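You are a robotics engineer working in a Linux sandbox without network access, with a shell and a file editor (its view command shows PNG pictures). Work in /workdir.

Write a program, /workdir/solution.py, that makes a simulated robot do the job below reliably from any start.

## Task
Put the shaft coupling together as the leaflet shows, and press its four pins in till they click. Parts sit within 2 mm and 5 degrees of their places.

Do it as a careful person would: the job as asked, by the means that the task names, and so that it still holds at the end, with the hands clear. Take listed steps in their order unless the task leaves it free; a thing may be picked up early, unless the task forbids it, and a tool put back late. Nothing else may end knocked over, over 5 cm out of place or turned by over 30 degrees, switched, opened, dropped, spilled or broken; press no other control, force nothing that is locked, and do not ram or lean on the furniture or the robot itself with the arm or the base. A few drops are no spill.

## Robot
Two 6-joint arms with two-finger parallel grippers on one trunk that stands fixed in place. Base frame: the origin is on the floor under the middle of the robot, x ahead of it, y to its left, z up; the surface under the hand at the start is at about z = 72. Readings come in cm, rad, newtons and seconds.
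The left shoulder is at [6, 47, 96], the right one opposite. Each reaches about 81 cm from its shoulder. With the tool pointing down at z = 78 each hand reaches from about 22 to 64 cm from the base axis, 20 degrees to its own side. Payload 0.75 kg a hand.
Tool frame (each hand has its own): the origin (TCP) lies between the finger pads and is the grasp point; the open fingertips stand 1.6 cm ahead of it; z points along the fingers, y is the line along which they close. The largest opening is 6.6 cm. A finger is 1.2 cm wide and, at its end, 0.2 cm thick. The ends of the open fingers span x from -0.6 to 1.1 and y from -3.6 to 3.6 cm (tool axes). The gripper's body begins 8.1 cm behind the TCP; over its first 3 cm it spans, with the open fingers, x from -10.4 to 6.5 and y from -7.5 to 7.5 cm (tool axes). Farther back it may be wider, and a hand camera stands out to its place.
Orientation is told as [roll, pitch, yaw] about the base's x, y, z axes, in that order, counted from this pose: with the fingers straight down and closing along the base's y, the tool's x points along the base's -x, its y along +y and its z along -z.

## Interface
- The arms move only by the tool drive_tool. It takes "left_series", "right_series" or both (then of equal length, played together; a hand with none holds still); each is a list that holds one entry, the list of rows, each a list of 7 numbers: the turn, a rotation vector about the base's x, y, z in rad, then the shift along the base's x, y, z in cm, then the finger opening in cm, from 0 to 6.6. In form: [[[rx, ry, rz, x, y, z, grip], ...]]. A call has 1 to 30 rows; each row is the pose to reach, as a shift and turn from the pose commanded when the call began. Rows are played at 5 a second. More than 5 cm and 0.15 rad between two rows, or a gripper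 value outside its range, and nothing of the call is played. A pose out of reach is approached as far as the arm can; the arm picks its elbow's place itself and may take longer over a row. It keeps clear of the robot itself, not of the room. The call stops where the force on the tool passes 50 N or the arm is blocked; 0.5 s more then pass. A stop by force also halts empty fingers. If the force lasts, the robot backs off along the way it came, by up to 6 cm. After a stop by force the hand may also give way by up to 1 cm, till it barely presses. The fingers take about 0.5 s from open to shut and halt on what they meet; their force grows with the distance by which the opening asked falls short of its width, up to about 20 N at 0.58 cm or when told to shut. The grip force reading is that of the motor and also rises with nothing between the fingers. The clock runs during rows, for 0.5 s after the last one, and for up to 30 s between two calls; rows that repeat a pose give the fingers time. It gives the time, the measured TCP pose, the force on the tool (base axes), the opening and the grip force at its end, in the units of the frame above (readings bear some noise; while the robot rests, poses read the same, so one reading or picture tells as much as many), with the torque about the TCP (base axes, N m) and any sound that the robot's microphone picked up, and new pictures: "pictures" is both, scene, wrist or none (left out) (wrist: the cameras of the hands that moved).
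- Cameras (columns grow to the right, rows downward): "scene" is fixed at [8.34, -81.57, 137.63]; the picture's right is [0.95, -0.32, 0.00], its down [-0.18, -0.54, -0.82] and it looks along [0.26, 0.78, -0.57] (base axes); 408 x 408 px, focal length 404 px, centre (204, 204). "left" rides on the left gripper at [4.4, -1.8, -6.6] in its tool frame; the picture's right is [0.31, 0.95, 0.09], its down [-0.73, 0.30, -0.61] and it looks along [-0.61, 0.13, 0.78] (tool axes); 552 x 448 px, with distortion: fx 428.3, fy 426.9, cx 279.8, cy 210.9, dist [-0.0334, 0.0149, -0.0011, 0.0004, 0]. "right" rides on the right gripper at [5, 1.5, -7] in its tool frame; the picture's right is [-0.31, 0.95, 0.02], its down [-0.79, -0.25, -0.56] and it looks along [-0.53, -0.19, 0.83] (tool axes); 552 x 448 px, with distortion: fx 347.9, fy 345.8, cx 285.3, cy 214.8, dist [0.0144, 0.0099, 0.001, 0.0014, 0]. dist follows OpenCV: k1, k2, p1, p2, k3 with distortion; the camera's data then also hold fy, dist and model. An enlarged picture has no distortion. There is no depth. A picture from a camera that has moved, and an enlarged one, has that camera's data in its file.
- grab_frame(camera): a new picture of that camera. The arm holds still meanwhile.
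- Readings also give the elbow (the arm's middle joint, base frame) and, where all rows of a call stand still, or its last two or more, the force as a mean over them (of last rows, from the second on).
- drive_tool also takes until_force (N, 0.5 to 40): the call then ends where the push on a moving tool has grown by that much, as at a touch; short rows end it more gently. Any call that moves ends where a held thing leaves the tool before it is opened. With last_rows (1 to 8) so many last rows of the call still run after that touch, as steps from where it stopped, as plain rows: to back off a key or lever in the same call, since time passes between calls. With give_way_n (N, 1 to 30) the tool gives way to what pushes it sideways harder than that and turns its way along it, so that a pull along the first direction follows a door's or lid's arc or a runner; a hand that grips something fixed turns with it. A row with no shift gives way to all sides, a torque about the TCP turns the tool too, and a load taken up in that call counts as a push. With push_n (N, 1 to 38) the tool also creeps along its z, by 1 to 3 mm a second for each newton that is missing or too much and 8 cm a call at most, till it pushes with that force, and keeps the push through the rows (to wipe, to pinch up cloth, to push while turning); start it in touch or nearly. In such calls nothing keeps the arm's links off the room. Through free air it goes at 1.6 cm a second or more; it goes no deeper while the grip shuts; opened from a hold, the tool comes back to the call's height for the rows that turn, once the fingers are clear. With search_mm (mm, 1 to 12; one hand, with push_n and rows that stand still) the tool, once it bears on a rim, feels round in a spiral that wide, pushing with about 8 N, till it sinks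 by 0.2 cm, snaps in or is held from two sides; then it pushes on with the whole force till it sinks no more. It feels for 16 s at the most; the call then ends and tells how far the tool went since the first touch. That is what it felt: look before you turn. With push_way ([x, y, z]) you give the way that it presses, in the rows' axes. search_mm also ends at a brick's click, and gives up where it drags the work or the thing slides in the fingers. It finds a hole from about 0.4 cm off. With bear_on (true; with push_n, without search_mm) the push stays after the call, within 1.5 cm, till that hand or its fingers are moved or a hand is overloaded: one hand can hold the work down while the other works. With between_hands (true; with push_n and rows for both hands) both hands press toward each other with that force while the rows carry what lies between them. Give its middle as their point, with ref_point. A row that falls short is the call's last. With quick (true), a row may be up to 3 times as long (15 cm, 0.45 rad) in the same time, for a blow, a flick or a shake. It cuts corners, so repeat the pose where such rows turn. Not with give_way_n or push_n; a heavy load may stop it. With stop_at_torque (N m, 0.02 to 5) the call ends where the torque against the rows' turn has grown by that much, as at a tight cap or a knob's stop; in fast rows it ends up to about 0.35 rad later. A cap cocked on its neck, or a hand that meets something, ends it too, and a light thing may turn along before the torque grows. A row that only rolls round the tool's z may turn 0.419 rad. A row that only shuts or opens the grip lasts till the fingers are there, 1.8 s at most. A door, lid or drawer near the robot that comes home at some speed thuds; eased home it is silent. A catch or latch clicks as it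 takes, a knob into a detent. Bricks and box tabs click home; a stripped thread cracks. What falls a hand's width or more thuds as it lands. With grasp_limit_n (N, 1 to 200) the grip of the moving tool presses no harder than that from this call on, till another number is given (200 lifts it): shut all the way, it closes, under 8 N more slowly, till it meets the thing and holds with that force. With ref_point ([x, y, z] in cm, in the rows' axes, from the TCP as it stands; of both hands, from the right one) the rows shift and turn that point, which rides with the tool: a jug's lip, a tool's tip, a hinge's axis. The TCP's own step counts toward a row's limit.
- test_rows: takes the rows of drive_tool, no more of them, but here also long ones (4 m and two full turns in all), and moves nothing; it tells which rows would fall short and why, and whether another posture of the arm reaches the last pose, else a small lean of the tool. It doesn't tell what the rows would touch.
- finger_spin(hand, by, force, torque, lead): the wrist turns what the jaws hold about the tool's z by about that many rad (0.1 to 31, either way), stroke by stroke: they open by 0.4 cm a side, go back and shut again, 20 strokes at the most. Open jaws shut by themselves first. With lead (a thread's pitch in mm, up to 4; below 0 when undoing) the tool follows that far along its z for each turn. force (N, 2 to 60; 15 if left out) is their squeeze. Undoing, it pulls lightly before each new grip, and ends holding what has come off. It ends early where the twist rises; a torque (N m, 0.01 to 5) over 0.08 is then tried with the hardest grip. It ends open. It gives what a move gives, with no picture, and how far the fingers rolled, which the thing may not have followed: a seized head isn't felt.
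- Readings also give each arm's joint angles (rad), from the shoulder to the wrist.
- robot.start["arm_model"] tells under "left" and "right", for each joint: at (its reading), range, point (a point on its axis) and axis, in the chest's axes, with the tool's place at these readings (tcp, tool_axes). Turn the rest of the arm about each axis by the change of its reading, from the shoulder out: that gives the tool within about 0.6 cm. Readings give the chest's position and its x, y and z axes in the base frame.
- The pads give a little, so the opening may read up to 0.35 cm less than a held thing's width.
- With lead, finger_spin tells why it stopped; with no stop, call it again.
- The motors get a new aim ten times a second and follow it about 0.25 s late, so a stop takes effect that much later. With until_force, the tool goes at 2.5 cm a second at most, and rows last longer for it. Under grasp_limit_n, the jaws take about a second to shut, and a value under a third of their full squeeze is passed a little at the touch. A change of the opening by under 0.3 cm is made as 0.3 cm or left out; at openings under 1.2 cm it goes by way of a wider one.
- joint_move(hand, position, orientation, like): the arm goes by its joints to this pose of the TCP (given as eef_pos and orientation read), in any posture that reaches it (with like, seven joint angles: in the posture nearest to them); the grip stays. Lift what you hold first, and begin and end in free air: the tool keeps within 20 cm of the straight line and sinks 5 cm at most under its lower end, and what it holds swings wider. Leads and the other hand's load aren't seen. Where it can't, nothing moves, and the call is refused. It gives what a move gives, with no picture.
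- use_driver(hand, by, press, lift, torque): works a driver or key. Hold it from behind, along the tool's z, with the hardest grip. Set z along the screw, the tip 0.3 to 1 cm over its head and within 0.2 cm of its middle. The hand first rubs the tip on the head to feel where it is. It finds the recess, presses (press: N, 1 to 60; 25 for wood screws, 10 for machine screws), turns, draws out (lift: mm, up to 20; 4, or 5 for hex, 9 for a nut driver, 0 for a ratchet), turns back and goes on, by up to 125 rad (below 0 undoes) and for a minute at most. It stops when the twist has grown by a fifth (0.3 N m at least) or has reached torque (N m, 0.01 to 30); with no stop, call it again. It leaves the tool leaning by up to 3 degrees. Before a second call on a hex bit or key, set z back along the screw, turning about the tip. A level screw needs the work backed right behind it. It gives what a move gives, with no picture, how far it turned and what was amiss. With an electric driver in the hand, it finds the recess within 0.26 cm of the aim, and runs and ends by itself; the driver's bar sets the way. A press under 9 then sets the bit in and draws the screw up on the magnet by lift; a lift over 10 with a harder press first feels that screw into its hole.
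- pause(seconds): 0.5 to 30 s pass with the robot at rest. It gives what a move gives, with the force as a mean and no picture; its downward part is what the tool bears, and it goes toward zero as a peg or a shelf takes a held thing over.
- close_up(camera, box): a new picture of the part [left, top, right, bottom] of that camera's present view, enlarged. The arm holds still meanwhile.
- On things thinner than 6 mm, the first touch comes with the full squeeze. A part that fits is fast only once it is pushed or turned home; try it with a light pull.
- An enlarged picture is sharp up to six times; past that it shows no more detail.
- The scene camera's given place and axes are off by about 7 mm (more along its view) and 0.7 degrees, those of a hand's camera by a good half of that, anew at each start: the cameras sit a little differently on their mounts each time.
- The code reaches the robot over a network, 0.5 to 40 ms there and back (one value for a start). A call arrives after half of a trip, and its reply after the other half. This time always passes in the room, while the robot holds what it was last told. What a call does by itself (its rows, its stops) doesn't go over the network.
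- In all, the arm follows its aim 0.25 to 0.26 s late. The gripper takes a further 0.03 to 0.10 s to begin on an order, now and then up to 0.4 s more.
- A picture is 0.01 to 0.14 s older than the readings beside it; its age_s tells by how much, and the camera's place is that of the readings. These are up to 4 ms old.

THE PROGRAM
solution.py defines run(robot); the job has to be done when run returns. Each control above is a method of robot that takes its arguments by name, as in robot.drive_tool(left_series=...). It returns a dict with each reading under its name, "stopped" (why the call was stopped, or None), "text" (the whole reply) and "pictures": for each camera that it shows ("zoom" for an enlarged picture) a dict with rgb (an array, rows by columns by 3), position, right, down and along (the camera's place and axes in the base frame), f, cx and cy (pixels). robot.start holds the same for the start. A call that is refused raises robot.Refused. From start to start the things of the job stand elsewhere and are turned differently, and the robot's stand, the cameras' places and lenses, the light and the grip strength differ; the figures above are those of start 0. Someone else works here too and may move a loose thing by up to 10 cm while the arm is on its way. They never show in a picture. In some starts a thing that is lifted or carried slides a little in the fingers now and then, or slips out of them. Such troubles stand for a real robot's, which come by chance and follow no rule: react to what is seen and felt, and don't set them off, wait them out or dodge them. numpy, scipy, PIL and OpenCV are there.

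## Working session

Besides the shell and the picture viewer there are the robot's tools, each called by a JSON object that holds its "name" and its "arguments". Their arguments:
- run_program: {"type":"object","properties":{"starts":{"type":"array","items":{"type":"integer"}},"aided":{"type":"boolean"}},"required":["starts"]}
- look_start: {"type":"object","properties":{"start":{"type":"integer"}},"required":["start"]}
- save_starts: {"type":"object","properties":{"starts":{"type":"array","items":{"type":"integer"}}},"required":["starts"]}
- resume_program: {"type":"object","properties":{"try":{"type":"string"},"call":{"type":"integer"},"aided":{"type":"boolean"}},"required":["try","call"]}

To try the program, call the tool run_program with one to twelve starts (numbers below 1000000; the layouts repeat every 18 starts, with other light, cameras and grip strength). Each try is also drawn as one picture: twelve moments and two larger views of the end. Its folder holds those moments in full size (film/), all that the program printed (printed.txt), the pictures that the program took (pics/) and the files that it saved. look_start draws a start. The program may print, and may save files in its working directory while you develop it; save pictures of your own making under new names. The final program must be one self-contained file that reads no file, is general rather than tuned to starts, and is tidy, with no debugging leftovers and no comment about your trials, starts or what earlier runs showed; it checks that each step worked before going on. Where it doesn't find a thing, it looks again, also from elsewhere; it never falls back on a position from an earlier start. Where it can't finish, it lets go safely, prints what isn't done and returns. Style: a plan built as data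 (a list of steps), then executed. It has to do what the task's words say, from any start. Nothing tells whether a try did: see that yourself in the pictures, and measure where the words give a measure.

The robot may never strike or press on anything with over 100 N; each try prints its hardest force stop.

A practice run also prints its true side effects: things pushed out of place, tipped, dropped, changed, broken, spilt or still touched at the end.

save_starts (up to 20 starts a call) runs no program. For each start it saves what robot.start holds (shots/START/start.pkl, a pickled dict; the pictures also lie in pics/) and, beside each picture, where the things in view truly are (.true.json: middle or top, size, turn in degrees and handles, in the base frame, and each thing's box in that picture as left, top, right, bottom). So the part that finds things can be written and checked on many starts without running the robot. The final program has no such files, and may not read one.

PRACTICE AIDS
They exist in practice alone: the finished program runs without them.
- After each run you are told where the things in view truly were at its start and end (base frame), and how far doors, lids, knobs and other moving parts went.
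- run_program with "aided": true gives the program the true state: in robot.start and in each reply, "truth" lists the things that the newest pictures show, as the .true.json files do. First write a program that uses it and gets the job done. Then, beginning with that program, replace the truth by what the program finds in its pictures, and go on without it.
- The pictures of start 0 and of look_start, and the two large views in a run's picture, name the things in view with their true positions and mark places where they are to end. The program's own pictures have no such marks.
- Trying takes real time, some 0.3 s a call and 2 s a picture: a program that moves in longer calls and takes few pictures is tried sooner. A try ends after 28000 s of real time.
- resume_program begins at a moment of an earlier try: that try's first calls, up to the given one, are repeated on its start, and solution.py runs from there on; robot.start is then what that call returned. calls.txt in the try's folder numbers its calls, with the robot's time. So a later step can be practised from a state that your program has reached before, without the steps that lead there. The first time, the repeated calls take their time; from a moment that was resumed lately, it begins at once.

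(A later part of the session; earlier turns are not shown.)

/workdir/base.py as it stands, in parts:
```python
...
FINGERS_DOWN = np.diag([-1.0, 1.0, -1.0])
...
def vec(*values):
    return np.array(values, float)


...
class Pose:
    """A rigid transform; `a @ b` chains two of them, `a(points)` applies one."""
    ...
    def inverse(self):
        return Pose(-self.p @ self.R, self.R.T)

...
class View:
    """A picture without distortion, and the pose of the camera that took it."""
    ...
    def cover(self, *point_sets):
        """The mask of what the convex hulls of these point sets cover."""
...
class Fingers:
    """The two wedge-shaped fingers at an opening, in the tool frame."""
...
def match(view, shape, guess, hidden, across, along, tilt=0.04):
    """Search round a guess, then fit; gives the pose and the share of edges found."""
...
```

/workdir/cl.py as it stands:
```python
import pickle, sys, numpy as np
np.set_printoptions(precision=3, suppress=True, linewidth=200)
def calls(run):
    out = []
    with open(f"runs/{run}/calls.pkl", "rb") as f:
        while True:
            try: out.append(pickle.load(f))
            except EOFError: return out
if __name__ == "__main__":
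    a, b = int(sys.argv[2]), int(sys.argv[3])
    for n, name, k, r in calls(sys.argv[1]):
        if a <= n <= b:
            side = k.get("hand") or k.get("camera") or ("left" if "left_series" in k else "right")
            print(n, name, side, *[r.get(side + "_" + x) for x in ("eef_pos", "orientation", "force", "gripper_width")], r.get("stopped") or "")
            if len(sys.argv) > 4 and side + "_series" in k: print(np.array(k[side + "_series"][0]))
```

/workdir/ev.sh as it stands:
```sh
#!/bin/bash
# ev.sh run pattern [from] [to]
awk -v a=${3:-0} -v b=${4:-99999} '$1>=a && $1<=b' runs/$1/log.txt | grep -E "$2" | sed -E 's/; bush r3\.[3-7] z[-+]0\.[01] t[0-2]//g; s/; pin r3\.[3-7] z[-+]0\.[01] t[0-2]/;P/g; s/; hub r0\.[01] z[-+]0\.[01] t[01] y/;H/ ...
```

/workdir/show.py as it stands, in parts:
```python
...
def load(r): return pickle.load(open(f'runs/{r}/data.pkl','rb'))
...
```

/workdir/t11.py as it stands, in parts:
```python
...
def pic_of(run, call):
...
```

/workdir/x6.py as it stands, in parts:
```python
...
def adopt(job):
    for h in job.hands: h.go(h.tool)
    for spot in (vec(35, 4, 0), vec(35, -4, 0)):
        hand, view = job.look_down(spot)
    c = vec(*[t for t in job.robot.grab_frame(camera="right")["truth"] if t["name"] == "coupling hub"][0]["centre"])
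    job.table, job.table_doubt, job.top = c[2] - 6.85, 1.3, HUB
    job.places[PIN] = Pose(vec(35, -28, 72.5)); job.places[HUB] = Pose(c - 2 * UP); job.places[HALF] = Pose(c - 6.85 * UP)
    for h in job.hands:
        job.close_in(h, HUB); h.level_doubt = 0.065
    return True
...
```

```bash
cd /workdir && for r in runs/045_* runs/029_*; do echo "$(basename $r): $(grep ' lens ' $r/log.txt | sed -E 's/ lens//; s/  +/ /g' | tr '\n' ';')"; done
```

```text
045_start126: 7 left 0.93 [-0.08 -0.13 0.09];25 right 0.98 [-0.6 -0.25 0.48];
045_start127: 7 left 0.91 [ 0.7 -0.08 -1. ];12 left 0.86 [0. 0.01 0.01];16 left 0.96 [ 0. 0. -0.];22 right 0.94 [ 0.03 -0.34 -0.12];
045_start129: 8 left 0.60 [0.49 0.44 0.65];13 left 0.96 [ 0.31 -0.57 -1.21];23 right 0.81 [-0. -0.16 -0.03];30 right 0.93 [-0. -0. 0.01];
045_start130: 7 left 0.90 [-0.56 -0.34 -0.06];13 left 0.86 [-0. -0. 0.01];17 left 0.96 [ 0. -0. 0.];23 right 0.94 [-0.14 -0.12 0.06];
045_start132: 7 left 0.96 [ 0.53 0.02 -0.62];27 right 0.96 [-0.35 -0.63 0.73];
045_start133: 7 left 0.92 [0.1 0.22 0.55];30 right 0.94 [ 0.55 -0.11 -0.24];
045_start134: 7 left 0.91 [-0.43 0.17 0.49];13 left 0.98 [-0. -0.01 -0. ];25 right 0.92 [0.52 0.09 0.01];
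045_start135: 7 left 0.90 [-0.7 0.03 0.24];12 left 0.96 [-0. 0. 0.01];24 right 0.94 [ 0.26 0.22 -0.46];
045_start136: 7 left 0.94 [0.28 0.04 0.09];31 right 0.98 [ 0.02 -0.1 0.78];
045_start139: 8 left 0.92 [-0.59 0.13 0.57];13 left 0.97 [-0. -0. -0.];24 right 0.98 [-0.28 0.09 0.32];
029_start100: 7 left 0.86 [ 0.39 -0.11 -0.59];13 left 0.98 [-0.01 -0.02 0. ];23 right 0.84 [-0.05 -0.79 0.13];27 right 0.95 [0. 0.01 0. ];
029_start101: 8 left 0.87 [-0.32 -0.14 0.31];14 left 0.90 [-0.01 0. 0.02];20 left 0.94 [-0. -0.01 -0.01];29 right 0.93 [ 0.23 0.03 -0.15];
029_start102: 8 left 0.93 [ 0.25 0.22 -0.54];28 right 0.93 [ 0.42 -0.02 -0.3 ];
029_start104: 7 left 0.89 [-0.04 -0.04 0.38];12 left 0.98 [-0. -0.03 0. ];22 right 0.96 [-0.25 0.02 0.51];
029_start105: 8 left 0.93 [ 0.44 0.56 -0.04];24 right 0.94 [ 0.82 0.02 -0.62];
029_start106: 7 left 0.90 [-0.14 -0.12 0.42];12 left 0.90 [-0. -0.01 0. ];17 left 0.98 [-0. -0.01 0. ];23 right 0.96 [-0.14 -0.03 0.35];
029_start107: 7 left 0.91 [0.04 0.23 0.09];12 left 0.96 [-0. -0.01 0. ];23 right 0.92 [-0.02 0.18 -0.14];31 right 0.88 [ 0. 0. -0.];38 right 0.85 [ 0.01 -0. -0.01];46 right 0.87 [ 0. -0. -0.];508 right 0.90 [ 0.01 -0. -0.01];555 right 0.88 [ 0.01 -0. -0.01];602 right 0.90 [ 0.02 0.01 -0.02];646 right 0.81 [ 0. -0.01 0.01];
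029_start98: 7 left 0.91 [ 0.33 0.24 -0.49];12 left 0.96 [ 0. 0. -0.01];26 right 0.93 [-0.54 -0.3 0.39];
029_start99: 8 left 0.90 [-0.02 -0.15 0.39];14 left 0.92 [ 0. -0. 0.];25 right 0.94 [ 0.16 -0.01 0.57];
```

```bash
cd /workdir && cat ed.py build.sh; cat > t20.py <<'E'
from t11 import *
from cl import calls
import glob
def log(*a,**k): pass
for r in sorted(glob.glob('runs/045_*')+glob.glob('runs/029_*')+glob.glob('runs/027_*')):
    run=os.path.basename(r); st={}; done={'left':0,'right':0}; out=[]
    for n,name,k,rep in calls(run):
        if n>40: break
        st.update(rep)
        if name=='grab_frame' and n>2 and not done[k['camera']]:
            s=k['camera']; done[s]=1
            f=pic_of(run,n); d=json.load(open(f[:-4]+'.json')); d['rgb']=np.array(Image.open(f).convert('RGB'))
            tool=Pose(vec(*st[s+'_eef_pos']),Rotation.from_euler('xyz',st[s+'_orientation']).as_matrix()@FINGERS_DOWN)
            for along in (1.3,):
                v=View(d); tool0=tool; sc=[]; p=tool
                for i in range(3):
                    p,score=match(v,Fingers(st[s+'_gripper_width']),p,v.cover(),1.3,along,tilt=0.006)
                    sc.append(round(float(score),2))
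                out.append(f"{s} {sc} {(tool.inverse@p).p}")
    print(run,*out)
E
export OMP_NUM_THREADS=1; ./build.sh debug; python3 t20.py
```

```text
def sub(path, old, new):
    s=open(path).read(); assert s.count(old)==1, (path, old, s.count(old)); open(path,'w').write(s.replace(old,new))
def span(path, first, after, new):
    s=open(path).read(); assert s.count(first)==1,(first,s.count(first)); a=s.index(first); b=s.index(after,a+1) if after else len(s)
    open(path,'w').write(s[:a]+new+s[b:])
A,B,C,D,E,F,G=('src/'+n+'.py' for n in 'a_geometry b_shapes c_vision d_chain e_arm f_hand g_job'.split())
#!/bin/bash
# build.sh [debug [extra python]]
cd /workdir
cat src/*.py | grep -v '# DEBUG' > base.py
if [ "$1" = debug ]; then cat src/*.py debug.py > solution.py; echo "$2" >> solution.py; else cp base.py solution.py; fi
python3 -m py_compile solution.py
python3 lint.py solution.pyTraceback (most recent call last):
  File "/workdir/t20.py", line 7, in <module>
    for n,name,k,rep in calls(run):
                        ~~~~~^^^^^
  File "/workdir/cl.py", line 5, in calls
    with open(f"runs/{run}/calls.pkl", "rb") as f:
         ~~~~^^^^^^^^^^^^^^^^^^^^^^^^^^^^^^^
FileNotFoundError: [Errno 2] No such file or directory: 'runs/027_start1/calls.pkl'
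```

```bash
cd /workdir && sed -i "s/for r in sorted(.*/for r in sorted(x for x in glob.glob('runs\/045_*')+glob.glob('runs\/029_*')+glob.glob('runs\/040_*') if os.path.exists(x+'\/calls.pkl')):/" t20.py && export OMP_NUM_THREADS=1 && python3 t20.py
```

```text
045_start126 left [0.93, 0.93, 0.93] [-0.111 -0.103  0.133] right [0.98, 0.98, 0.98] [-0.59  -0.255  0.478]
045_start127 left [0.91, 0.91, 0.91] [ 0.689 -0.062 -1.019] right [0.94, 0.94, 0.94] [ 0.028 -0.357 -0.099]
045_start129 left [0.6, 0.6, 0.6] [0.453 0.432 0.637] right [0.81, 0.81, 0.81] [ 0.036 -0.161 -0.039]
045_start130 left [0.9, 0.9, 0.9] [-0.547 -0.323 -0.041] right [0.94, 0.94, 0.94] [-0.137 -0.114  0.101]
045_start132 left [0.96, 0.96, 0.96] [ 0.515  0.038 -0.602] right [0.96, 0.96, 0.96] [-0.389 -0.632  0.698]
045_start133 left [0.92, 0.92, 0.92] [0.103 0.218 0.579] right [0.94, 0.94, 0.94] [ 0.535 -0.117 -0.26 ]
045_start134 left [0.91, 0.91, 0.91] [-0.498  0.211  0.522] right [0.92, 0.92, 0.92] [0.53  0.082 0.037]
045_start135 left [0.9, 0.9, 0.9] [-0.685  0.052  0.228] right [0.94, 0.94, 0.94] [ 0.241  0.231 -0.502]
045_start136 left [0.94, 0.94, 0.94] [0.28  0.04  0.104] right [0.98, 0.98, 0.98] [ 0.009 -0.093  0.754]
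045_start139 left [0.92, 0.92, 0.92] [-0.611  0.099  0.534] right [0.98, 0.98, 0.98] [-0.281  0.067  0.348]
```

```bash
cd /workdir && sed -i 's/for spot in (vec(35, 4, 0), vec(35, -4, 0)):/for spot in LOOKOUTS[:6]:/' x6.py && ./build.sh debug "$(cat x6.py)"
```

```text
(no output)
```

{"name": "resume_program", "arguments": {"try": "047_start129", "call": 873, "aided": true}}

```text
start 129: the program ran to its end; ended at 1479 s after 470 calls; force stops 0; side effects: none; picture: runs/050_start129/film.png
truly, at the start (base frame, cm): coupling half middle [31.8, -9.3, 75.9], turned 25.0 degrees; coupling hub middle [41.2, 9.4, 74.4], turned -23.0 degrees; rubber bush middle [33.7, 21.9, 73.3], turned 150.0 degrees; rubber bush middle [31.0, 18.0, 73.3], turned 114.0 degrees; rubber bush middle [30.0, 12.4, 73.3], turned 82.0 degrees; rubber bush middle [28.2, 4.9, 73.3], turned -136.0 degrees; coupling pin middle [31.0, -24.6, 74.4], turned -150.0 degrees; coupling pin middle [28.5, -36.3, 74.4], turned -71.0 degrees; coupling pin middle [38.5, -25.8, 74.4], turned -93.0 degrees; coupling pin middle [38.5, -32.8, 74.4], turned -30.0 degrees; coupling bush tray middle [36.2, 12.5, 72.7], turned -102.0 degrees; flapped carton near flap middle [59.2, -4.5, 83.9], turned to 165.4 degrees (shut 0.0, open 186.0); coupling pin tray middle [33.7, -30.0, 73.0], turned -93.0 degrees; steel sleeve middle [62.3, 28.4, 79.0], turned 103.0 degrees; steel sleeve middle [64.6, 26.9, 79.6], turned 50.0 degrees; shaft coupling leaflet middle [57.9, -36.9, 85.3], turned -93.0 degrees
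truly, at the end (base frame, cm): coupling half middle [29.6, -3.8, 75.9], turned 21.0 degrees; coupling hub middle [29.6, -3.8, 78.9], turned -69.0 degrees; coupling pin middle [26.4, -2.3, 77.3], turned -57.0 degrees; coupling pin middle [32.8, -5.2, 77.3], turned -100.0 degrees; coupling pin middle [28.2, -7.0, 77.3], turned -57.0 degrees; coupling pin middle [31.0, -0.6, 77.3], turned 5.0 degrees; coupling pin tray middle [33.6, -30.1, 73.0], turned -93.0 degrees; shaft coupling leaflet middle [57.9, -36.9, 85.3], turned -93.0 degrees; coupling bush tray middle [36.2, 12.5, 72.7], turned -102.0 degrees; steel sleeve middle [62.3, 28.4, 79.0], turned 103.0 degrees; steel sleeve middle [64.6, 26.9, 79.6], turned 50.0 degrees; steel sleeve middle [53.2, 68.4, 73.2], turned -79.0 degrees
truly, parts that move: flapped carton near flap turns from 0 (shut) to 186 (open) degrees: 165.4 at the start, 165.4 to 165.4 on the way, 165.4 at the end; flapped carton right flap turns from 0 (shut) to 178 (open) degrees: 156.8 at the start, 156.8 to 156.8 on the way, 156.8 at the end; flapped carton left flap turns from 0 (shut) to 130 (open) degrees: 126.4 at the start, 126.4 to 126.4 on the way, 126.4 at the end
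The coupling is put together.
clicks 4 time 1478.7
T half[29.6, -3.8, 75.9]/21/0; hub r0.0 z-0.1 t0 y0; bush r3.5 z-0.1 t0; pin r3.5 z-0.1 t0; pin r3.5 z-0.1 t0; pin r3.5 z-0.1 t0; pin r3.5 z-0.1 t0
calls 465 real 810 cpu 98
```

```bash
cd /workdir && cp -r src src_bak_050 && ./build.sh debug
```

```text
(no output)
```

{"name": "run_program", "arguments": {"starts": [140,141,142,143,144,145,146,147,148], "aided": true}}

```text
start 140: the program ran to its end; ended at 875 s after 804 calls; force stops 0; side effects: none; picture: runs/051_start140/film.png
truly, at the start (base frame, cm): coupling half middle [42.5, -7.1, 75.5], turned 65.0 degrees; coupling hub middle [45.8, 14.9, 74.1], turned -6.0 degrees; rubber bush middle [30.5, 23.5, 73.0], turned -105.0 degrees; rubber bush middle [33.7, 17.5, 73.0], turned -131.0 degrees; rubber bush middle [33.8, 14.0, 73.0], turned 173.0 degrees; rubber bush middle [34.4, 4.8, 73.0], turned 149.0 degrees; coupling pin middle [35.9, -22.5, 74.1], turned -68.0 degrees; coupling pin middle [36.6, -31.2, 74.1], turned -82.0 degrees; coupling pin middle [44.7, -20.1, 74.1], turned -137.0 degrees; coupling pin middle [43.9, -31.4, 74.1], turned -156.0 degrees; coupling pin tray middle [40.4, -27.8, 72.7], turned -80.0 degrees; shaft coupling leaflet middle [68.1, -32.8, 85.0], turned -86.0 degrees; flapped carton near flap middle [61.2, -0.6, 83.3], turned to 167.8 degrees (shut 0.0, open 186.0); coupling bush tray middle [39.4, 16.2, 72.4], turned -82.0 degrees; flapped carton right flap middle [76.1, -12.1, 82.7], turned to 173.1 degrees (shut 0.0, open 178.0)
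truly, at the end (base frame, cm): coupling half middle [30.4, -2.7, 75.5], turned 83.0 degrees; coupling hub middle [30.4, -2.7, 78.6], turned -8.0 degrees; rubber bush middle [33.2, -0.6, 75.7], turned -158.0 degrees; rubber bush middle [28.2, 0.1, 75.7], turned 175.0 degrees; coupling pin middle [32.6, -5.5, 77.0], turned 8.0 degrees; coupling pin middle [28.3, 0.0, 77.0], turned 3.0 degrees; coupling pin middle [27.6, -4.9, 77.0], turned -109.0 degrees; coupling pin middle [33.2, -0.6, 77.0], turned -115.0 degrees; coupling pin tray middle [40.4, -27.8, 72.7], turned -80.0 degrees; coupling bush tray middle [39.4, 16.2, 72.4], turned -82.0 degrees; steel sleeve middle [58.1, 65.6, 92.4], turned -70.0 degrees; steel sleeve middle [59.4, 64.7, 94.2], turned 69.0 degrees; steel sleeve middle [63.6, 36.7, 78.7], turned 88.0 degrees; steel sleeve middle [63.8, 61.2, 92.9], turned -31.0 degrees; steel sleeve middle [65.5, 34.6, 79.2], turned 35.0 degrees; shaft coupling leaflet middle [68.1, -32.8, 85.0], turned -86.0 degrees
truly, parts that move: flapped carton near flap turns from 0 (shut) to 186 (open) degrees: 167.8 at the start, 167.8 to 167.8 on the way, 167.8 at the end; flapped carton right flap turns from 0 (shut) to 178 (open) degrees: 173.1 at the start, 173.1 to 173.1 on the way, 173.1 at the end; flapped carton left flap turns from 0 (shut) to 130 (open) degrees: 120 at the start, 120 to 120 on the way, 120 at the end
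The coupling is put together.
clicks 4 time 874.7
T half[30.4, -2.7, 75.5]/83/0; hub r0.0 z-0.0 t0 y-1; bush r3.5 z+0.0 t0; bush r3.6 z+0.0 t0; bush r3.5 z+0.0 t0; bush r3.6 z+0.0 t0; pin r3.6 z+0.0 t1; pin r3.4 z+0.0 t0; pin r3.6 z+0.0 t0; pin r3.5 z+0.0 t0
calls 804 real 1361 cpu 27

start 141: the program ran to its end; ended at 844 s after 739 calls; force stops 0; side effects: none; picture: runs/051_start141/film.png
truly, at the start (base frame, cm): coupling half middle [48.2, -1.7, 76.5], turned 177.0 degrees; coupling hub middle [44.9, -24.3, 75.1], turned 155.0 degrees; rubber bush middle [32.1, -18.7, 74.0], turned -179.0 degrees; rubber bush middle [30.8, -23.3, 74.0], turned 31.0 degrees; rubber bush middle [30.9, -26.9, 74.0], turned 122.0 degrees; rubber bush middle [32.1, -35.0, 74.0], turned -44.0 degrees; coupling pin middle [37.5, 28.5, 75.1], turned -155.0 degrees; coupling pin middle [35.9, 18.2, 75.1], turned 23.0 degrees; coupling pin middle [45.4, 28.4, 75.1], turned -53.0 degrees; coupling pin middle [43.7, 16.5, 75.1], turned -68.0 degrees; coupling bush tray middle [38.2, -24.8, 73.4], turned -81.0 degrees; coupling pin tray middle [40.7, 22.4, 73.7], turned -94.0 degrees; shaft coupling leaflet middle [64.8, -27.6, 86.0], turned -92.0 degrees; flapped carton near flap middle [66.3, 5.6, 82.7], turned to 181.3 degrees (shut 0.0, open 186.0)
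truly, at the end (base frame, cm): coupling half middle [35.0, 0.5, 76.5], turned 174.0 degrees; coupling hub middle [35.0, 0.5, 79.6], turned 174.0 degrees; rubber bush middle [32.8, 3.2, 76.7], turned 72.0 degrees; coupling pin middle [37.2, -2.2, 78.0], turned -179.0 degrees; coupling pin middle [37.7, 2.7, 78.0], turned -57.0 degrees; coupling pin middle [32.3, -1.7, 78.0], turned -152.0 degrees; coupling pin middle [32.8, 3.2, 78.0], turned -88.0 degrees; coupling bush tray middle [38.2, -24.8, 73.4], turned -81.0 degrees; coupling pin tray middle [40.7, 22.4, 73.7], turned -94.0 degrees; shaft coupling leaflet middle [64.8, -27.6, 86.0], turned -92.0 degrees; steel sleeve middle [67.0, 32.6, 79.7], turned 105.0 degrees; steel sleeve middle [69.4, 31.2, 80.2], turned 51.0 degrees
truly, parts that move: flapped carton near flap turns from 0 (shut) to 186 (open) degrees: 181.3 at the start, 181.3 to 181.3 on the way, 181.3 at the end
The coupling is put together.
clicks 4 time 844.4
T half[35.0, 0.5, 76.5]/174/0; hub r0.0 z-0.0 t0 y0; bush r3.5 z+0.0 t1; bush r3.5 z+0.0 t0; bush r3.5 z+0.0 t1; bush r3.5 z+0.0 t1; pin r3.5 z+0.0 t0; pin r3.5 z+0.0 t0; pin r3.5 z+0.0 t0; pin r3.5 z+0.0 t0
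calls 739 real 1260 cpu 25

start 142: the program ran to its end; ended at 1654 s after 1606 calls; force stops 5, the hardest at 55 N; side effects: none; picture: runs/051_start142/film.png
truly, at the start (base frame, cm): coupling half middle [38.0, -3.9, 76.1], turned -147.0 degrees; coupling hub middle [42.5, 22.5, 74.6], turned 55.0 degrees; rubber bush middle [28.7, 31.5, 73.5], turned 39.0 degrees; rubber bush middle [31.0, 26.2, 73.5], turned 36.0 degrees; rubber bush middle [29.6, 18.4, 73.5], turned 157.0 degrees; rubber bush middle [29.5, 13.3, 73.5], turned 157.0 degrees; coupling pin middle [27.3, -27.8, 74.6], turned 11.0 degrees; coupling pin middle [29.7, -32.4, 74.6], turned 103.0 degrees; coupling pin middle [36.2, -28.1, 74.6], turned 142.0 degrees; coupling pin middle [37.0, -36.7, 74.6], turned -88.0 degrees; flapped carton near flap middle [58.4, 3.5, 82.6], turned to 178.3 degrees (shut 0.0, open 186.0); coupling bush tray middle [35.5, 22.6, 72.9], turned -94.0 degrees; coupling pin tray middle [33.9, -30.6, 73.2], turned -88.0 degrees; steel sleeve middle [65.4, 22.6, 78.8], turned 94.0 degrees; steel sleeve middle [65.2, 25.8, 78.9], turned 40.0 degrees; steel sleeve middle [61.8, 29.2, 77.3], turned -87.0 degrees
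truly, at the end (base frame, cm): coupling half middle [35.2, -1.3, 76.1], turned -147.0 degrees; coupling hub middle [35.3, -1.3, 79.1], turned 33.0 degrees; rubber bush middle [31.8, -0.6, 76.2], turned 12.0 degrees; coupling pin middle [31.8, -0.6, 78.6], turned -28.0 degrees; coupling pin middle [31.2, -34.1, 73.4], turned 64.0 degrees; coupling pin tray middle [33.9, -30.6, 73.2], turned -88.0 degrees; coupling bush tray middle [35.5, 22.6, 72.9], turned -94.0 degrees; shaft coupling leaflet middle [63.6, -29.8, 85.5], turned -84.0 degrees; steel sleeve middle [63.0, 33.9, 79.8], turned 40.0 degrees; steel sleeve middle [57.0, 68.9, 94.8], turned 69.0 degrees; steel sleeve middle [61.3, 65.4, 93.4], turned -31.0 degrees; steel sleeve middle [66.3, 29.0, 81.3], turned -125.0 degrees; steel sleeve middle [65.8, 29.9, 79.1], turned 12.0 degrees; steel sleeve middle [60.9, 70.5, 93.7], turned 11.0 degrees; rusty steel sleeve middle [68.2, 24.4, 81.5], turned -111.0 degrees; steel sleeve middle [70.1, 32.7, 80.3], turned -62.0 degrees
truly, parts that move: flapped carton near flap turns from 0 (shut) to 186 (open) degrees: 178.3 at the start, 178.3 to 178.3 on the way, 178.3 at the end; flapped carton left flap turns from 0 (shut) to 130 (open) degrees: 115.7 at the start, 115.7 to 115.7 on the way, 115.7 at the end
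set pin 2 into the hub: stopped in row 5 (right hand): the held thing left the tool; the commanded pose is now the measured one
set pin 4 into the hub: stopped in row 5 (right hand): the force on the tool passed its limit at 53 N (the readings are from after the stop); the commanded pose is now the measured one
set pin 4 into the hub: stopped in row 6 (right hand): the force on the tool passed its limit at 51 N (the readings are from after the stop); the commanded pose is now the measured one
set pin 4 into the hub: stopped in row 7 (right hand): the force on the tool passed its limit at 51 N (the readings are from after the stop); the commanded pose is now the measured one
set pin 4 into the hub: stopped in row 4 (right hand): the force on the tool passed its limit at 55 N (the readings are from after the stop); the commanded pose is now the measured one
set pin 4 into the hub: stopped in row 6 (right hand): the force on the tool passed its limit at 52 N (the readings are from after the stop); the commanded pose is now the measured one
Not done: set pin 4 into the hub; press the pins in till they click
T half[35.2, -1.3, 76.1]/-147/0; hub r0.1 z-0.1 t0 y0; bush r3.5 z-0.1 t0; bush r3.5 z-0.1 t0; bush r3.5 z-0.1 t0; bush r3.6 z-0.1 t0; pin r3.5 z+1.0 t1; pin r3.6 z+1.0 t0; pin r3.5 z+1.0 t2
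calls 1606 real 2238 cpu 424

start 143: the program ran to its end; ended at 835 s after 768 calls; force stops 0; side effects: none; picture: runs/051_start143/film.png
truly, at the start (base frame, cm): coupling half middle [42.2, -3.5, 75.8], turned -153.0 degrees; coupling hub middle [34.9, 21.4, 74.4], turned -169.0 degrees; rubber bush middle [27.1, 29.2, 73.3], turned -18.0 degrees; rubber bush middle [27.0, 22.2, 73.3], turned 42.0 degrees; rubber bush middle [25.3, 18.6, 73.3], turned -5.0 degrees; rubber bush middle [26.3, 10.9, 73.3], turned -70.0 degrees; coupling pin middle [28.5, -21.8, 74.4], turned 13.0 degrees; coupling pin middle [28.4, -34.9, 74.4], turned 98.0 degrees; coupling pin middle [38.5, -25.2, 74.4], turned -79.0 degrees; coupling pin middle [38.2, -34.5, 74.4], turned -122.0 degrees; coupling pin tray middle [33.6, -27.8, 73.0], turned -89.0 degrees; coupling bush tray middle [31.7, 20.1, 72.7], turned -94.0 degrees; flapped carton near flap middle [58.6, 1.1, 83.6], turned to 168.2 degrees (shut 0.0, open 186.0); shaft coupling leaflet middle [65.2, -31.3, 85.3], turned -82.0 degrees
truly, at the end (base frame, cm): coupling half middle [35.9, -0.8, 75.8], turned -149.0 degrees; coupling hub middle [35.9, -0.8, 78.9], turned -150.0 degrees; rubber bush middle [36.7, 2.6, 76.0], turned -34.0 degrees; coupling pin middle [32.5, 0.1, 77.3], turned -21.0 degrees; coupling pin middle [39.3, -1.7, 77.3], turned 78.0 degrees; coupling pin middle [35.0, -4.2, 77.3], turned -46.0 degrees; coupling pin middle [36.8, 2.6, 77.3], turned -85.0 degrees; coupling pin tray middle [33.6, -27.8, 73.0], turned -89.0 degrees; coupling bush tray middle [31.7, 20.1, 72.7], turned -94.0 degrees; steel sleeve middle [57.8, 32.8, 79.0], turned 110.0 degrees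; steel sleeve middle [60.3, 31.6, 79.5], turned 57.0 degrees; steel sleeve middle [55.9, 66.3, 94.5], turned 70.0 degrees; steel sleeve middle [54.6, 67.3, 92.6], turned -69.0 degrees; steel sleeve middle [60.3, 63.0, 93.2], turned -30.0 degrees; shaft coupling leaflet middle [65.2, -31.3, 85.3], turned -82.0 degrees; steel sleeve middle [64.8, 27.9, 81.1], turned -108.0 degrees
truly, parts that move: flapped carton near flap turns from 0 (shut) to 186 (open) degrees: 168.2 at the start, 168.2 to 168.2 on the way, 168.2 at the end; flapped carton left flap turns from 0 (shut) to 130 (open) degrees: 123.9 at the start, 123.9 to 123.9 on the way, 123.9 at the end
The coupling is put together.
clicks 4 time 834.7
T half[35.9, -0.8, 75.8]/-149/0; hub r0.0 z+0.0 t0 y-1; bush r3.5 z+0.0 t0; bush r3.5 z+0.0 t0; bush r3.5 z+0.0 t0; bush r3.5 z+0.0 t0; pin r3.5 z+0.0 t0; pin r3.5 z+0.0 t0; pin r3.5 z+0.0 t0; pin r3.5 z+0.0 t0
calls 768 real 1367 cpu 27

start 144: the program ran to its end; ended at 1266 s after 1600 calls; force stops 0; side effects: none; picture: runs/051_start144/film.png
truly, at the start (base frame, cm): coupling half middle [32.0, -3.0, 75.8], turned -50.0 degrees; coupling hub middle [37.3, -22.1, 74.4], turned -140.0 degrees; rubber bush middle [24.4, -18.1, 73.3], turned 37.0 degrees; rubber bush middle [27.0, -24.7, 73.3], turned -86.0 degrees; rubber bush middle [27.9, -28.9, 73.3], turned 54.0 degrees; rubber bush middle [28.6, -33.5, 73.3], turned 22.0 degrees; coupling pin middle [32.7, 30.0, 74.4], turned 12.0 degrees; coupling pin middle [34.9, 22.3, 74.4], turned -179.0 degrees; coupling pin middle [43.2, 30.0, 74.4], turned 86.0 degrees; coupling pin middle [45.9, 23.9, 74.4], turned 94.0 degrees; coupling pin tray middle [39.6, 26.3, 73.0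], turned -80.0 degrees; flapped carton near flap middle [59.3, 5.6, 81.4], turned to 186.0 degrees (shut 0.0, open 186.0); coupling bush tray middle [32.2, -25.7, 72.7], turned -78.0 degrees; steel sleeve middle [66.7, 31.0, 77.1], turned -79.0 degrees; steel sleeve middle [65.0, 37.4, 79.0], turned 101.0 degrees; steel sleeve middle [67.3, 35.8, 79.5], turned 48.0 degrees
truly, at the end (base frame, cm): coupling half middle [32.1, -3.1, 75.8], turned -47.0 degrees; coupling hub middle [32.1, -3.1, 78.9], turned -137.0 degrees; coupling pin middle [32.3, 0.4, 77.3], turned -26.0 degrees; coupling pin middle [28.6, -3.0, 77.3], turned -158.0 degrees; coupling pin middle [32.0, -6.6, 77.3], turned 38.0 degrees; coupling pin middle [35.6, -3.2, 77.3], turned 113.0 degrees; coupling bush tray middle [32.2, -25.7, 72.7], turned -79.0 degrees; coupling pin tray middle [39.6, 26.3, 73.0], turned -80.0 degrees; shaft coupling leaflet middle [61.1, -27.6, 85.3], turned -92.0 degrees; steel sleeve middle [65.0, 37.4, 79.0], turned 101.0 degrees; steel sleeve middle [64.7, 63.0, 92.5], turned -31.0 degrees; steel sleeve middle [67.3, 35.8, 79.5], turned 48.0 degrees; steel sleeve middle [66.7, 31.0, 77.1], turned -79.0 degrees
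truly, parts that move: flapped carton near flap turns from 0 (shut) to 186 (open) degrees: 186 at the start, 186 to 186 on the way, 186 at the end; flapped carton right flap turns from 0 (shut) to 178 (open) degrees: 165.4 at the start, 165.4 to 165.4 on the way, 165.4 at the end
set bush 2 into the coupling half: the coupling half is not where it was
set bush 2 into the coupling half: the hand does not get to its place
set bush 3 into the coupling half: the coupling half is not where it was
The coupling is put together.
clicks 4 time 1266.4
T half[32.1, -3.1, 75.8]/-47/0; hub r0.0 z+0.0 t0 y0; bush r3.5 z+0.0 t0; bush r3.5 z+0.0 t0; bush r3.4 z+0.0 t0; bush r3.6 z+0.0 t0; pin r3.5 z+0.0 t0; pin r3.5 z+0.0 t0; pin r3.5 z+0.0 t1; pin r3.5 z+0.0 t0
calls 1599 real 1929 cpu 103

start 145: the program ran to its end; ended at 860 s after 770 calls; force stops 0; side effects: none; picture: runs/051_start145/film.png
truly, at the start (base frame, cm): coupling half middle [45.5, 3.8, 76.8], turned 149.0 degrees; coupling hub middle [46.3, -18.6, 75.3], turned -132.0 degrees; rubber bush middle [33.2, -12.2, 74.2], turned -73.0 degrees; rubber bush middle [35.3, -16.8, 74.2], turned -8.0 degrees; rubber bush middle [35.6, -21.9, 74.2], turned -97.0 degrees; rubber bush middle [35.3, -25.7, 74.2], turned -62.0 degrees; coupling pin middle [36.5, 28.9, 75.3], turned 140.0 degrees; coupling pin middle [38.6, 20.2, 75.3], turned 86.0 degrees; coupling pin middle [42.5, 34.2, 75.3], turned -115.0 degrees; coupling pin middle [47.7, 22.6, 75.3], turned 110.0 degrees; coupling pin tray middle [41.0, 28.0, 73.9], turned -74.0 degrees; flapped carton near flap middle [61.5, 12.3, 83.0], turned to 180.6 degrees (shut 0.0, open 186.0); steel sleeve middle [67.3, 34.0, 79.6], turned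 82.0 degrees; steel sleeve middle [67.8, 37.1, 79.6], turned 28.0 degrees; coupling bush tray middle [40.0, -19.4, 73.6], turned -88.0 degrees; steel sleeve middle [65.1, 41.1, 78.0], turned -98.0 degrees
truly, at the end (base frame, cm): coupling half middle [36.4, -0.1, 76.8], turned 147.0 degrees; coupling hub middle [36.4, -0.1, 79.8], turned -123.0 degrees; coupling pin middle [39.8, 0.6, 78.2], turned 163.0 degrees; coupling pin middle [35.6, 3.3, 78.2], turned 69.0 degrees; coupling pin middle [37.1, -3.5, 78.2], turned -154.0 degrees; coupling pin middle [32.9, -0.8, 78.2], turned 137.0 degrees; coupling pin tray middle [41.0, 28.0, 73.9], turned -74.0 degrees; coupling bush tray middle [39.9, -19.4, 73.6], turned -88.0 degrees; steel sleeve middle [65.7, 47.7, 79.9], turned 82.0 degrees; steel sleeve middle [67.3, 45.4, 80.5], turned 29.0 degrees; steel sleeve middle [67.3, 34.0, 79.6], turned 82.0 degrees; steel sleeve middle [67.8, 37.1, 79.6], turned 28.0 degrees; steel sleeve middle [69.5, 40.0, 82.0], turned -136.0 degrees; shaft coupling leaflet middle [66.0, -21.5, 86.2], turned -85.0 degrees; steel sleeve middle [69.2, 41.0, 79.8], turned 0.0 degrees; steel sleeve middle [67.8, 45.6, 77.7], turned 8.0 degrees
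truly, parts that move: flapped carton near flap turns from 0 (shut) to 186 (open) degrees: 180.6 at the start, 180.6 to 180.6 on the way, 180.6 at the end; flapped carton right flap turns from 0 (shut) to 178 (open) degrees: 178 at the start, 178 to 178 on the way, 178 at the end
set bush 3 into the coupling half: the bush is not where it was
The coupling is put together.
clicks 4 time 860.1
T half[36.4, -0.1, 76.8]/147/0; hub r0.0 z-0.1 t0 y0; bush r3.5 z-0.1 t0; bush r3.5 z-0.1 t0; bush r3.6 z-0.1 t0; bush r3.5 z-0.1 t0; pin r3.5 z-0.1 t0; pin r3.5 z-0.1 t0; pin r3.5 z-0.1 t0; pin r3.6 z-0.1 t0
calls 770 real 1498 cpu 27

start 146: the program ran to its end; ended at 843 s after 768 calls; force stops 1, the hardest at 50 N; side effects: none; picture: runs/051_start146/film.png
truly, at the start (base frame, cm): coupling half middle [35.0, -6.2, 75.0], turned -180.0 degrees; coupling hub middle [27.4, -25.7, 73.6], turned -25.0 degrees; rubber bush middle [35.8, -37.0, 72.5], turned 136.0 degrees; rubber bush middle [37.9, -29.4, 72.5], turned -169.0 degrees; rubber bush middle [36.3, -23.4, 72.5], turned 100.0 degrees; rubber bush middle [35.5, -19.2, 72.5], turned 178.0 degrees; coupling pin middle [34.3, 18.9, 73.6], turned 48.0 degrees; coupling pin middle [36.0, 25.7, 73.6], turned 147.0 degrees; coupling pin middle [27.6, 17.1, 73.6], turned 62.0 degrees; coupling pin middle [31.8, 27.1, 73.6], turned -143.0 degrees; coupling bush tray middle [31.3, -28.3, 71.9], turned 89.0 degrees; flapped carton near flap middle [59.5, 1.3, 82.9], turned to 166.7 degrees (shut 0.0, open 186.0); coupling pin tray middle [33.2, 22.8, 72.2], turned 78.0 degrees; shaft coupling leaflet middle [62.1, -31.5, 84.5], turned -89.0 degrees; flapped carton left flap middle [75.1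, 9.6, 84.3], turned to 121.5 degrees (shut 0.0, open 130.0)
truly, at the end (base frame, cm): coupling half middle [33.0, -2.6, 75.0], turned 172.0 degrees; coupling hub middle [32.9, -2.6, 78.1], turned -8.0 degrees; coupling pin middle [30.8, 0.2, 76.5], turned 33.0 degrees; coupling pin middle [35.1, -5.4, 76.5], turned 125.0 degrees; coupling pin middle [35.7, -0.5, 76.5], turned -7.0 degrees; coupling pin middle [30.2, -4.7, 76.5], turned 133.0 degrees; coupling bush tray middle [31.3, -28.3, 71.9], turned 89.0 degrees; coupling pin tray middle [33.2, 22.8, 72.2], turned 78.0 degrees; shaft coupling leaflet middle [62.1, -31.5, 84.5], turned -89.0 degrees; steel sleeve middle [46.9, 66.5, 72.4], turned -111.0 degrees
truly, parts that move: flapped carton near flap turns from 0 (shut) to 186 (open) degrees: 166.7 at the start, 166.7 to 166.7 on the way, 166.7 at the end; flapped carton left flap turns from 0 (shut) to 130 (open) degrees: 121.5 at the start, 121.5 to 121.5 on the way, 121.5 at the end; flapped carton right flap turns from 0 (shut) to 178 (open) degrees: 161.4 at the start, 161.4 to 161.4 on the way, 161.4 at the end
press the bushes home: stopped in row 3 (right hand): the force on the tool passed its limit at 50 N (the readings are from after the stop); the commanded pose is now the measured one
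The coupling is put together.
clicks 4 time 842.9
T half[33.0, -2.6, 75.0]/172/0; hub r0.1 z-0.0 t0 y0; bush r3.4 z+0.0 t0; bush r3.6 z+0.0 t0; bush r3.5 z+0.0 t0; bush r3.5 z+0.0 t0; pin r3.6 z+0.0 t0; pin r3.5 z+0.0 t0; pin r3.4 z+0.0 t0; pin r3.5 z+0.0 t0
calls 768 real 1414 cpu 27

start 147: the program ran to its end; ended at 779 s after 779 calls; force stops 0; side effects: none; picture: runs/051_start147/film.png
truly, at the start (base frame, cm): coupling half middle [31.8, -9.3, 75.9], turned 25.0 degrees; coupling hub middle [41.2, 9.4, 74.4], turned -23.0 degrees; rubber bush middle [33.7, 21.9, 73.3], turned 150.0 degrees; rubber bush middle [31.0, 18.0, 73.3], turned 114.0 degrees; rubber bush middle [30.0, 12.4, 73.3], turned 82.0 degrees; rubber bush middle [28.2, 4.9, 73.3], turned -136.0 degrees; coupling pin middle [31.0, -24.6, 74.4], turned -150.0 degrees; coupling pin middle [28.5, -36.3, 74.4], turned -71.0 degrees; coupling pin middle [38.5, -27.4, 74.4], turned -21.0 degrees; coupling pin middle [38.5, -32.8, 74.4], turned -30.0 degrees; coupling bush tray middle [36.2, 12.5, 72.7], turned -102.0 degrees; shaft coupling leaflet middle [57.9, -36.9, 85.3], turned -93.0 degrees; coupling pin tray middle [33.7, -30.0, 73.0], turned -93.0 degrees; flapped carton near flap middle [59.2, -4.5, 83.9], turned to 165.4 degrees (shut 0.0, open 186.0); steel sleeve middle [62.3, 28.4, 79.0], turned 103.0 degrees; steel sleeve middle [64.6, 26.9, 79.6], turned 50.0 degrees
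truly, at the end (base frame, cm): coupling half middle [30.2, -3.9, 75.9], turned 20.0 degrees; coupling hub middle [30.2, -3.9, 78.9], turned -70.0 degrees; rubber bush middle [27.0, -2.4, 76.0], turned -143.0 degrees; coupling pin middle [27.0, -2.4, 77.3], turned -58.0 degrees; coupling pin middle [33.4, -5.4, 77.3], turned -99.0 degrees; coupling pin middle [28.7, -7.1, 77.4], turned 6.0 degrees; coupling pin middle [31.7, -0.7, 77.3], turned 5.0 degrees; coupling pin tray middle [33.7, -30.0, 73.0], turned -93.0 degrees; shaft coupling leaflet middle [57.9, -36.9, 85.3], turned -93.0 degrees; coupling bush tray middle [36.2, 12.5, 72.7], turned -102.0 degrees
truly, parts that move: flapped carton near flap turns from 0 (shut) to 186 (open) degrees: 165.4 at the start, 165.4 to 165.4 on the way, 165.4 at the end
The coupling is put together.
clicks 4 time 779.0
T half[30.2, -3.9, 75.9]/20/0; hub r0.0 z-0.1 t0 y0; bush r3.5 z-0.1 t0; bush r3.4 z-0.1 t0; bush r3.5 z-0.1 t0; bush r3.5 z-0.1 t0; pin r3.5 z-0.1 t0; pin r3.5 z-0.1 t0; pin r3.5 z+0.0 t0; pin r3.5 z-0.1 t0
calls 779 real 1221 cpu 29

start 148: the program ran to its end; ended at 865 s after 793 calls; force stops 0; side effects: none; picture: runs/051_start148/film.png
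truly, at the start (base frame, cm): coupling half middle [44.3, -1.0, 76.7], turned -72.0 degrees; coupling hub middle [32.2, -21.7, 75.2], turned -162.0 degrees; rubber bush middle [42.9, -32.3, 74.1], turned -117.0 degrees; rubber bush middle [40.8, -24.0, 74.1], turned -139.0 degrees; rubber bush middle [44.0, -19.7, 74.1], turned 67.0 degrees; rubber bush middle [40.8, -15.0, 74.1], turned 122.0 degrees; coupling pin middle [40.2, 27.4, 75.2], turned -56.0 degrees; coupling pin middle [40.8, 19.5, 75.2], turned -101.0 degrees; coupling pin middle [50.9, 24.8, 75.2], turned -174.0 degrees; coupling pin middle [50.9, 15.9, 75.2], turned 177.0 degrees; coupling bush tray middle [37.1, -22.8, 73.5], turned 88.0 degrees; coupling pin tray middle [46.7, 22.3, 73.8], turned -93.0 degrees; shaft coupling leaflet middle [65.1, -32.7, 86.1], turned -98.0 degrees; flapped carton near flap middle [66.2, 0.8, 83.2], turned to 177.7 degrees (shut 0.0, open 186.0)
truly, at the end (base frame, cm): coupling half middle [35.3, -1.1, 76.7], turned -73.0 degrees; coupling hub middle [35.3, -1.1, 79.7], turned -163.0 degrees; coupling pin middle [38.4, -2.7, 78.1], turned -73.0 degrees; coupling pin middle [33.7, -4.2, 78.1], turned -160.0 degrees; coupling pin middle [36.9, 2.0, 78.1], turned 114.0 degrees; coupling pin middle [32.2, 0.6, 78.2], turned 164.0 degrees; coupling bush tray middle [37.1, -22.8, 73.5], turned 88.0 degrees; coupling pin tray middle [46.7, 22.3, 73.8], turned -93.0 degrees; shaft coupling leaflet middle [65.1, -32.7, 86.1], turned -98.0 degrees
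truly, parts that move: flapped carton near flap turns from 0 (shut) to 186 (open) degrees: 177.7 at the start, 177.7 to 177.7 on the way, 177.7 at the end; flapped carton right flap turns from 0 (shut) to 178 (open) degrees: 165.8 at the start, 165.8 to 165.8 on the way, 165.8 at the end; flapped carton left flap turns from 0 (shut) to 130 (open) degrees: 130 at the start, 130 to 130 on the way, 130 at the end
set bush 1 into the coupling half: the bush is not in the fingers
set bush 4 into the coupling half: the bush is not in the fingers
The coupling is put together.
clicks 4 time 865.1
T half[35.3, -1.1, 76.7]/-73/0; hub r0.0 z-0.1 t0 y0; bush r3.5 z-0.1 t0; bush r3.5 z-0.1 t0; bush r3.5 z-0.1 t1; bush r3.5 z-0.1 t0; pin r3.5 z-0.1 t0; pin r3.5 z-0.1 t0; pin r3.5 z-0.1 t0; pin r3.5 z+0.0 t0
calls 793 real 1309 cpu 28
```

```bash
cd /workdir && ./ev.sh 051_start142 "=====|SETBACK|took|fallen|solid|stance|given" 500 | cut -c1-130 | head -90
```

```text
511 ===== set pin 2 into the hub
523 solid True
529 stance [31.97 0. 0. 0.]
537 took pin 1.44 [0.25 0. 4.7] [0. 0. -1.]
540 SETBACK stopped in row 5 (right hand): the held thing left the tool; the commanded pose is now the measured one T 35.2,-1.3/-1
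540 ===== set pin 2 into the hub
553 solid True
559 stance [32.29 0. 0. 0.]
567 took pin 1.44 [0.28 -0. 4.69] [-0. 0. -1.]
589 ===== set pin 3 into the hub
602 solid True
608 stance [42.34 0. 0. 0.]
616 took pin 1.44 [0.23 -0. 4.74] [0. 0. -1.]
640 ===== set pin 4 into the hub
670 fallen pin 0.53 [29.26 -37.57 69.25] off [-0.12 -0.97 -3.7] axis [0.81 0.58 0.08]
675 fallen pin 0.36 [27.55 -37.01 73.69] off [-1.63 -0.35 0.48] axis [0.81 0.58 -0.03]
680 fallen pin 0.33 [31.02 -36.59 70.92] off [-1.45 -1.17 -0.05] axis [-0.42 0.01 0.91]
688 fallen pin 0.32 [34.34 -33.49 72.56] off [1.35 0.08 -0.21] axis [-0.8 -0.58 0.16]
689 fallen pin 0.72 [63.37 -47.79 69.6] off [2.05 -1.59 -2.14] axis [-0.64 0.5 0.59]
697 fallen pin 0.52 [29.08 -36.7 68.34] off [-0.46 -0.16 -4.56] axis [0.81 0.58 0.1]
698 fallen pin 0.82 [61.39 -44.03 71.78] off [-0.26 0.06 0.33] axis [-0.68 0.19 0.71]
700 solid False
702 fallen pin 0.75 [61.94 -49.72 71.95] off [-0.36 0.17 0.43] axis [-0.68 0.29 0.67]
704 solid False
715 fallen pin 0.72 [63.17 -47.01 69.69] off [1.91 -1.39 -1.95] axis [-0.63 0.46 0.62]
716 fallen pin 0.63 [29.83 -32.59 72.89] off [0.12 0. 0.07] axis [0.58 -0.81 0.13]
718 solid True
719 ===== set pin 4 into the hub
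755 fallen pin 0.33 [29.95 -37.32 68.02] off [0.34 -0.73 -4.48] axis [0.77 0.58 0.27]
756 fallen pin 0.88 [62.99 -44.45 70.9] off [1.39 -0.26 -0.68] axis [-0.75 0.14 0.65]
758 solid False
764 fallen pin 0.36 [30.23 -34.11 73.99] off [-1.98 -0.3 2.49] axis [-0.31 -0.66 0.68]
772 fallen pin 0.53 [29.11 -36.66 68.32] off [-0.43 -0.18 -4.57] axis [0.8 0.59 0.11]
773 fallen pin 0.82 [61.19 -43.94 71.9] off [-0.44 0.06 0.46] axis [-0.68 0.18 0.71]
775 solid False
777 fallen pin 0.76 [62.01 -49.7 71.88] off [-0.28 0.09 0.34] axis [-0.69 0.27 0.67]
779 solid False
785 fallen pin 0.36 [27.49 -36.96 73.82] off [-1.68 -0.28 0.61] axis [0.81 0.58 -0.03]
793 fallen pin 0.32 [34.8 -34.21 71.75] off [1.73 -0.64 -1.1] axis [-0.82 -0.56 0.12]
794 fallen pin 0.71 [63.01 -47.39 69.82] off [1.68 -1.28 -1.81] axis [-0.62 0.47 0.63]
802 fallen pin 0.80 [61.21 -43.79 71.89] off [-0.58 0.06 0.5] axis [-0.65 0.19 0.73]
804 solid False
806 fallen pin 0.74 [62.59 -49.39 71.24] off [0.19 0.09 -0.22] axis [-0.67 0.23 0.7]
808 solid False
810 fallen pin 0.36 [29.76 -37.45 71.29] off [-0.24 -0.8 -1.5] axis [0.79 0.59 0.15]
818 fallen pin 0.71 [63.22 -47.19 69.36] off [1.99 -1.5 -2.26] axis [-0.62 0.46 0.64]
819 fallen pin 0.62 [29.7 -32.7 72.94] off [0. -0.04 0.12] axis [0.58 -0.81 0.14]
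821 solid True
827 stance [-54.87 -85.73 8.59 81.66]
841 SETBACK stopped in row 5 (right hand): the force on the tool passed its limit at 53 N (the readings are from after the stop); 
841 ===== set pin 4 into the hub
879 fallen pin 0.51 [29.58 -37.21 68.89] off [0.02 -0.62 -3.88] axis [0.8 0.58 0.16]
880 fallen pin 0.81 [62.64 -44.44 71.32] off [0.48 -0.07 -0.29] axis [-0.75 0.17 0.64]
882 solid True
883 ===== set pin 4 into the hub
921 fallen pin 0.82 [62.09 -48.4 72.04] off [-0.51 -0. 0.58] axis [-0.7 0.11 0.7]
923 solid False
925 fallen pin 0.84 [61.62 -42.66 71.65] off [-0.37 -0.02 0.24] axis [-0.69 -0.01 0.72]
927 solid False
936 fallen pin 0.80 [61.2 -43.74 72.16] off [-0.67 0.04 0.72] axis [-0.68 0.19 0.71]
938 solid False
940 fallen pin 0.77 [62.57 -49.37 71.24] off [0.15 0.05 -0.21] axis [-0.67 0.22 0.71]
942 solid False
944 fallen pin 0.34 [35.01 -33.29 72.93] off [1.23 0.44 -0.53] axis [-0.78 -0.61 -0.13]
952 fallen pin 0.53 [29.2 -36.61 68.31] off [-0.43 -0.17 -4.58] axis [0.81 0.58 0.11]
953 fallen pin 0.83 [61.21 -43.91 72.07] off [-0.59 0.12 0.62] axis [-0.69 0.18 0.71]
955 solid False
957 fallen pin 0.75 [61.93 -49.53 71.77] off [-0.46 0.19 0.32] axis [-0.67 0.24 0.71]
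959 solid False
967 fallen pin 0.72 [63.22 -47.08 69.69] off [1.86 -1.42 -2.01] axis [-0.64 0.48 0.6]
968 fallen pin 0.61 [29.76 -32.57 72.93] off [0.01 -0.02 0.11] axis [0.58 -0.81 0.13]
970 solid True
971 ===== set pin 4 into the hub
1005 fallen pin 0.33 [29.99 -37.26 67.93] off [0.35 -0.72 -4.6] axis [0.78 0.57 0.26]
1006 fallen pin 0.61 [61.84 -45.44 74.37] off [1.35 -0.06 -0.41] axis [-0.27 0.68 -0.68]
1008 solid False
1014 fallen pin 0.33 [30.28 -33.99 74.05] off [-1.96 -0.25 2.53] axis [-0.31 -0.67 0.68]
1022 fallen pin 0.52 [29.21 -36.77 69.11] off [-0.37 -0.34 -3.76] axis [0.8 0.59 0.11]
1023 fallen pin 0.81 [61.25 -43.88 71.99] off [-0.47 0.1 0.54] axis [-0.69 0.18 0.71]
1025 solid False
1027 fallen pin 0.75 [61.88 -49.53 71.78] off [-0.39 0.17 0.35] axis [-0.65 0.25 0.72]
1029 solid False
1035 fallen pin 0.37 [27.54 -36.95 73.7] off [-1.63 -0.35 0.5] axis [0.81 0.58 -0.03]
1043 fallen pin 0.33 [29.77 -37.79 68.54] off [-1.55 -1.96 -2.42] axis [-0.1 0.4 0.91]
1044 fallen pin 0.68 [62.67 -47.16 70.06] off [1.41 -1.09 -1.54] axis [-0.62 0.46 0.64]
1046 solid False
1055 fallen pin 0.82 [61.24 -43.47 72.01] off [-0.65 0.16 0.62] axis [-0.67 0.14 0.73]
1057 solid False
1059 fallen pin 0.76 [62.43 -49.57 71.14] off [0.03 -0.1 -0.26] axis [-0.64 0.26 0.73]
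1061 solid False
```

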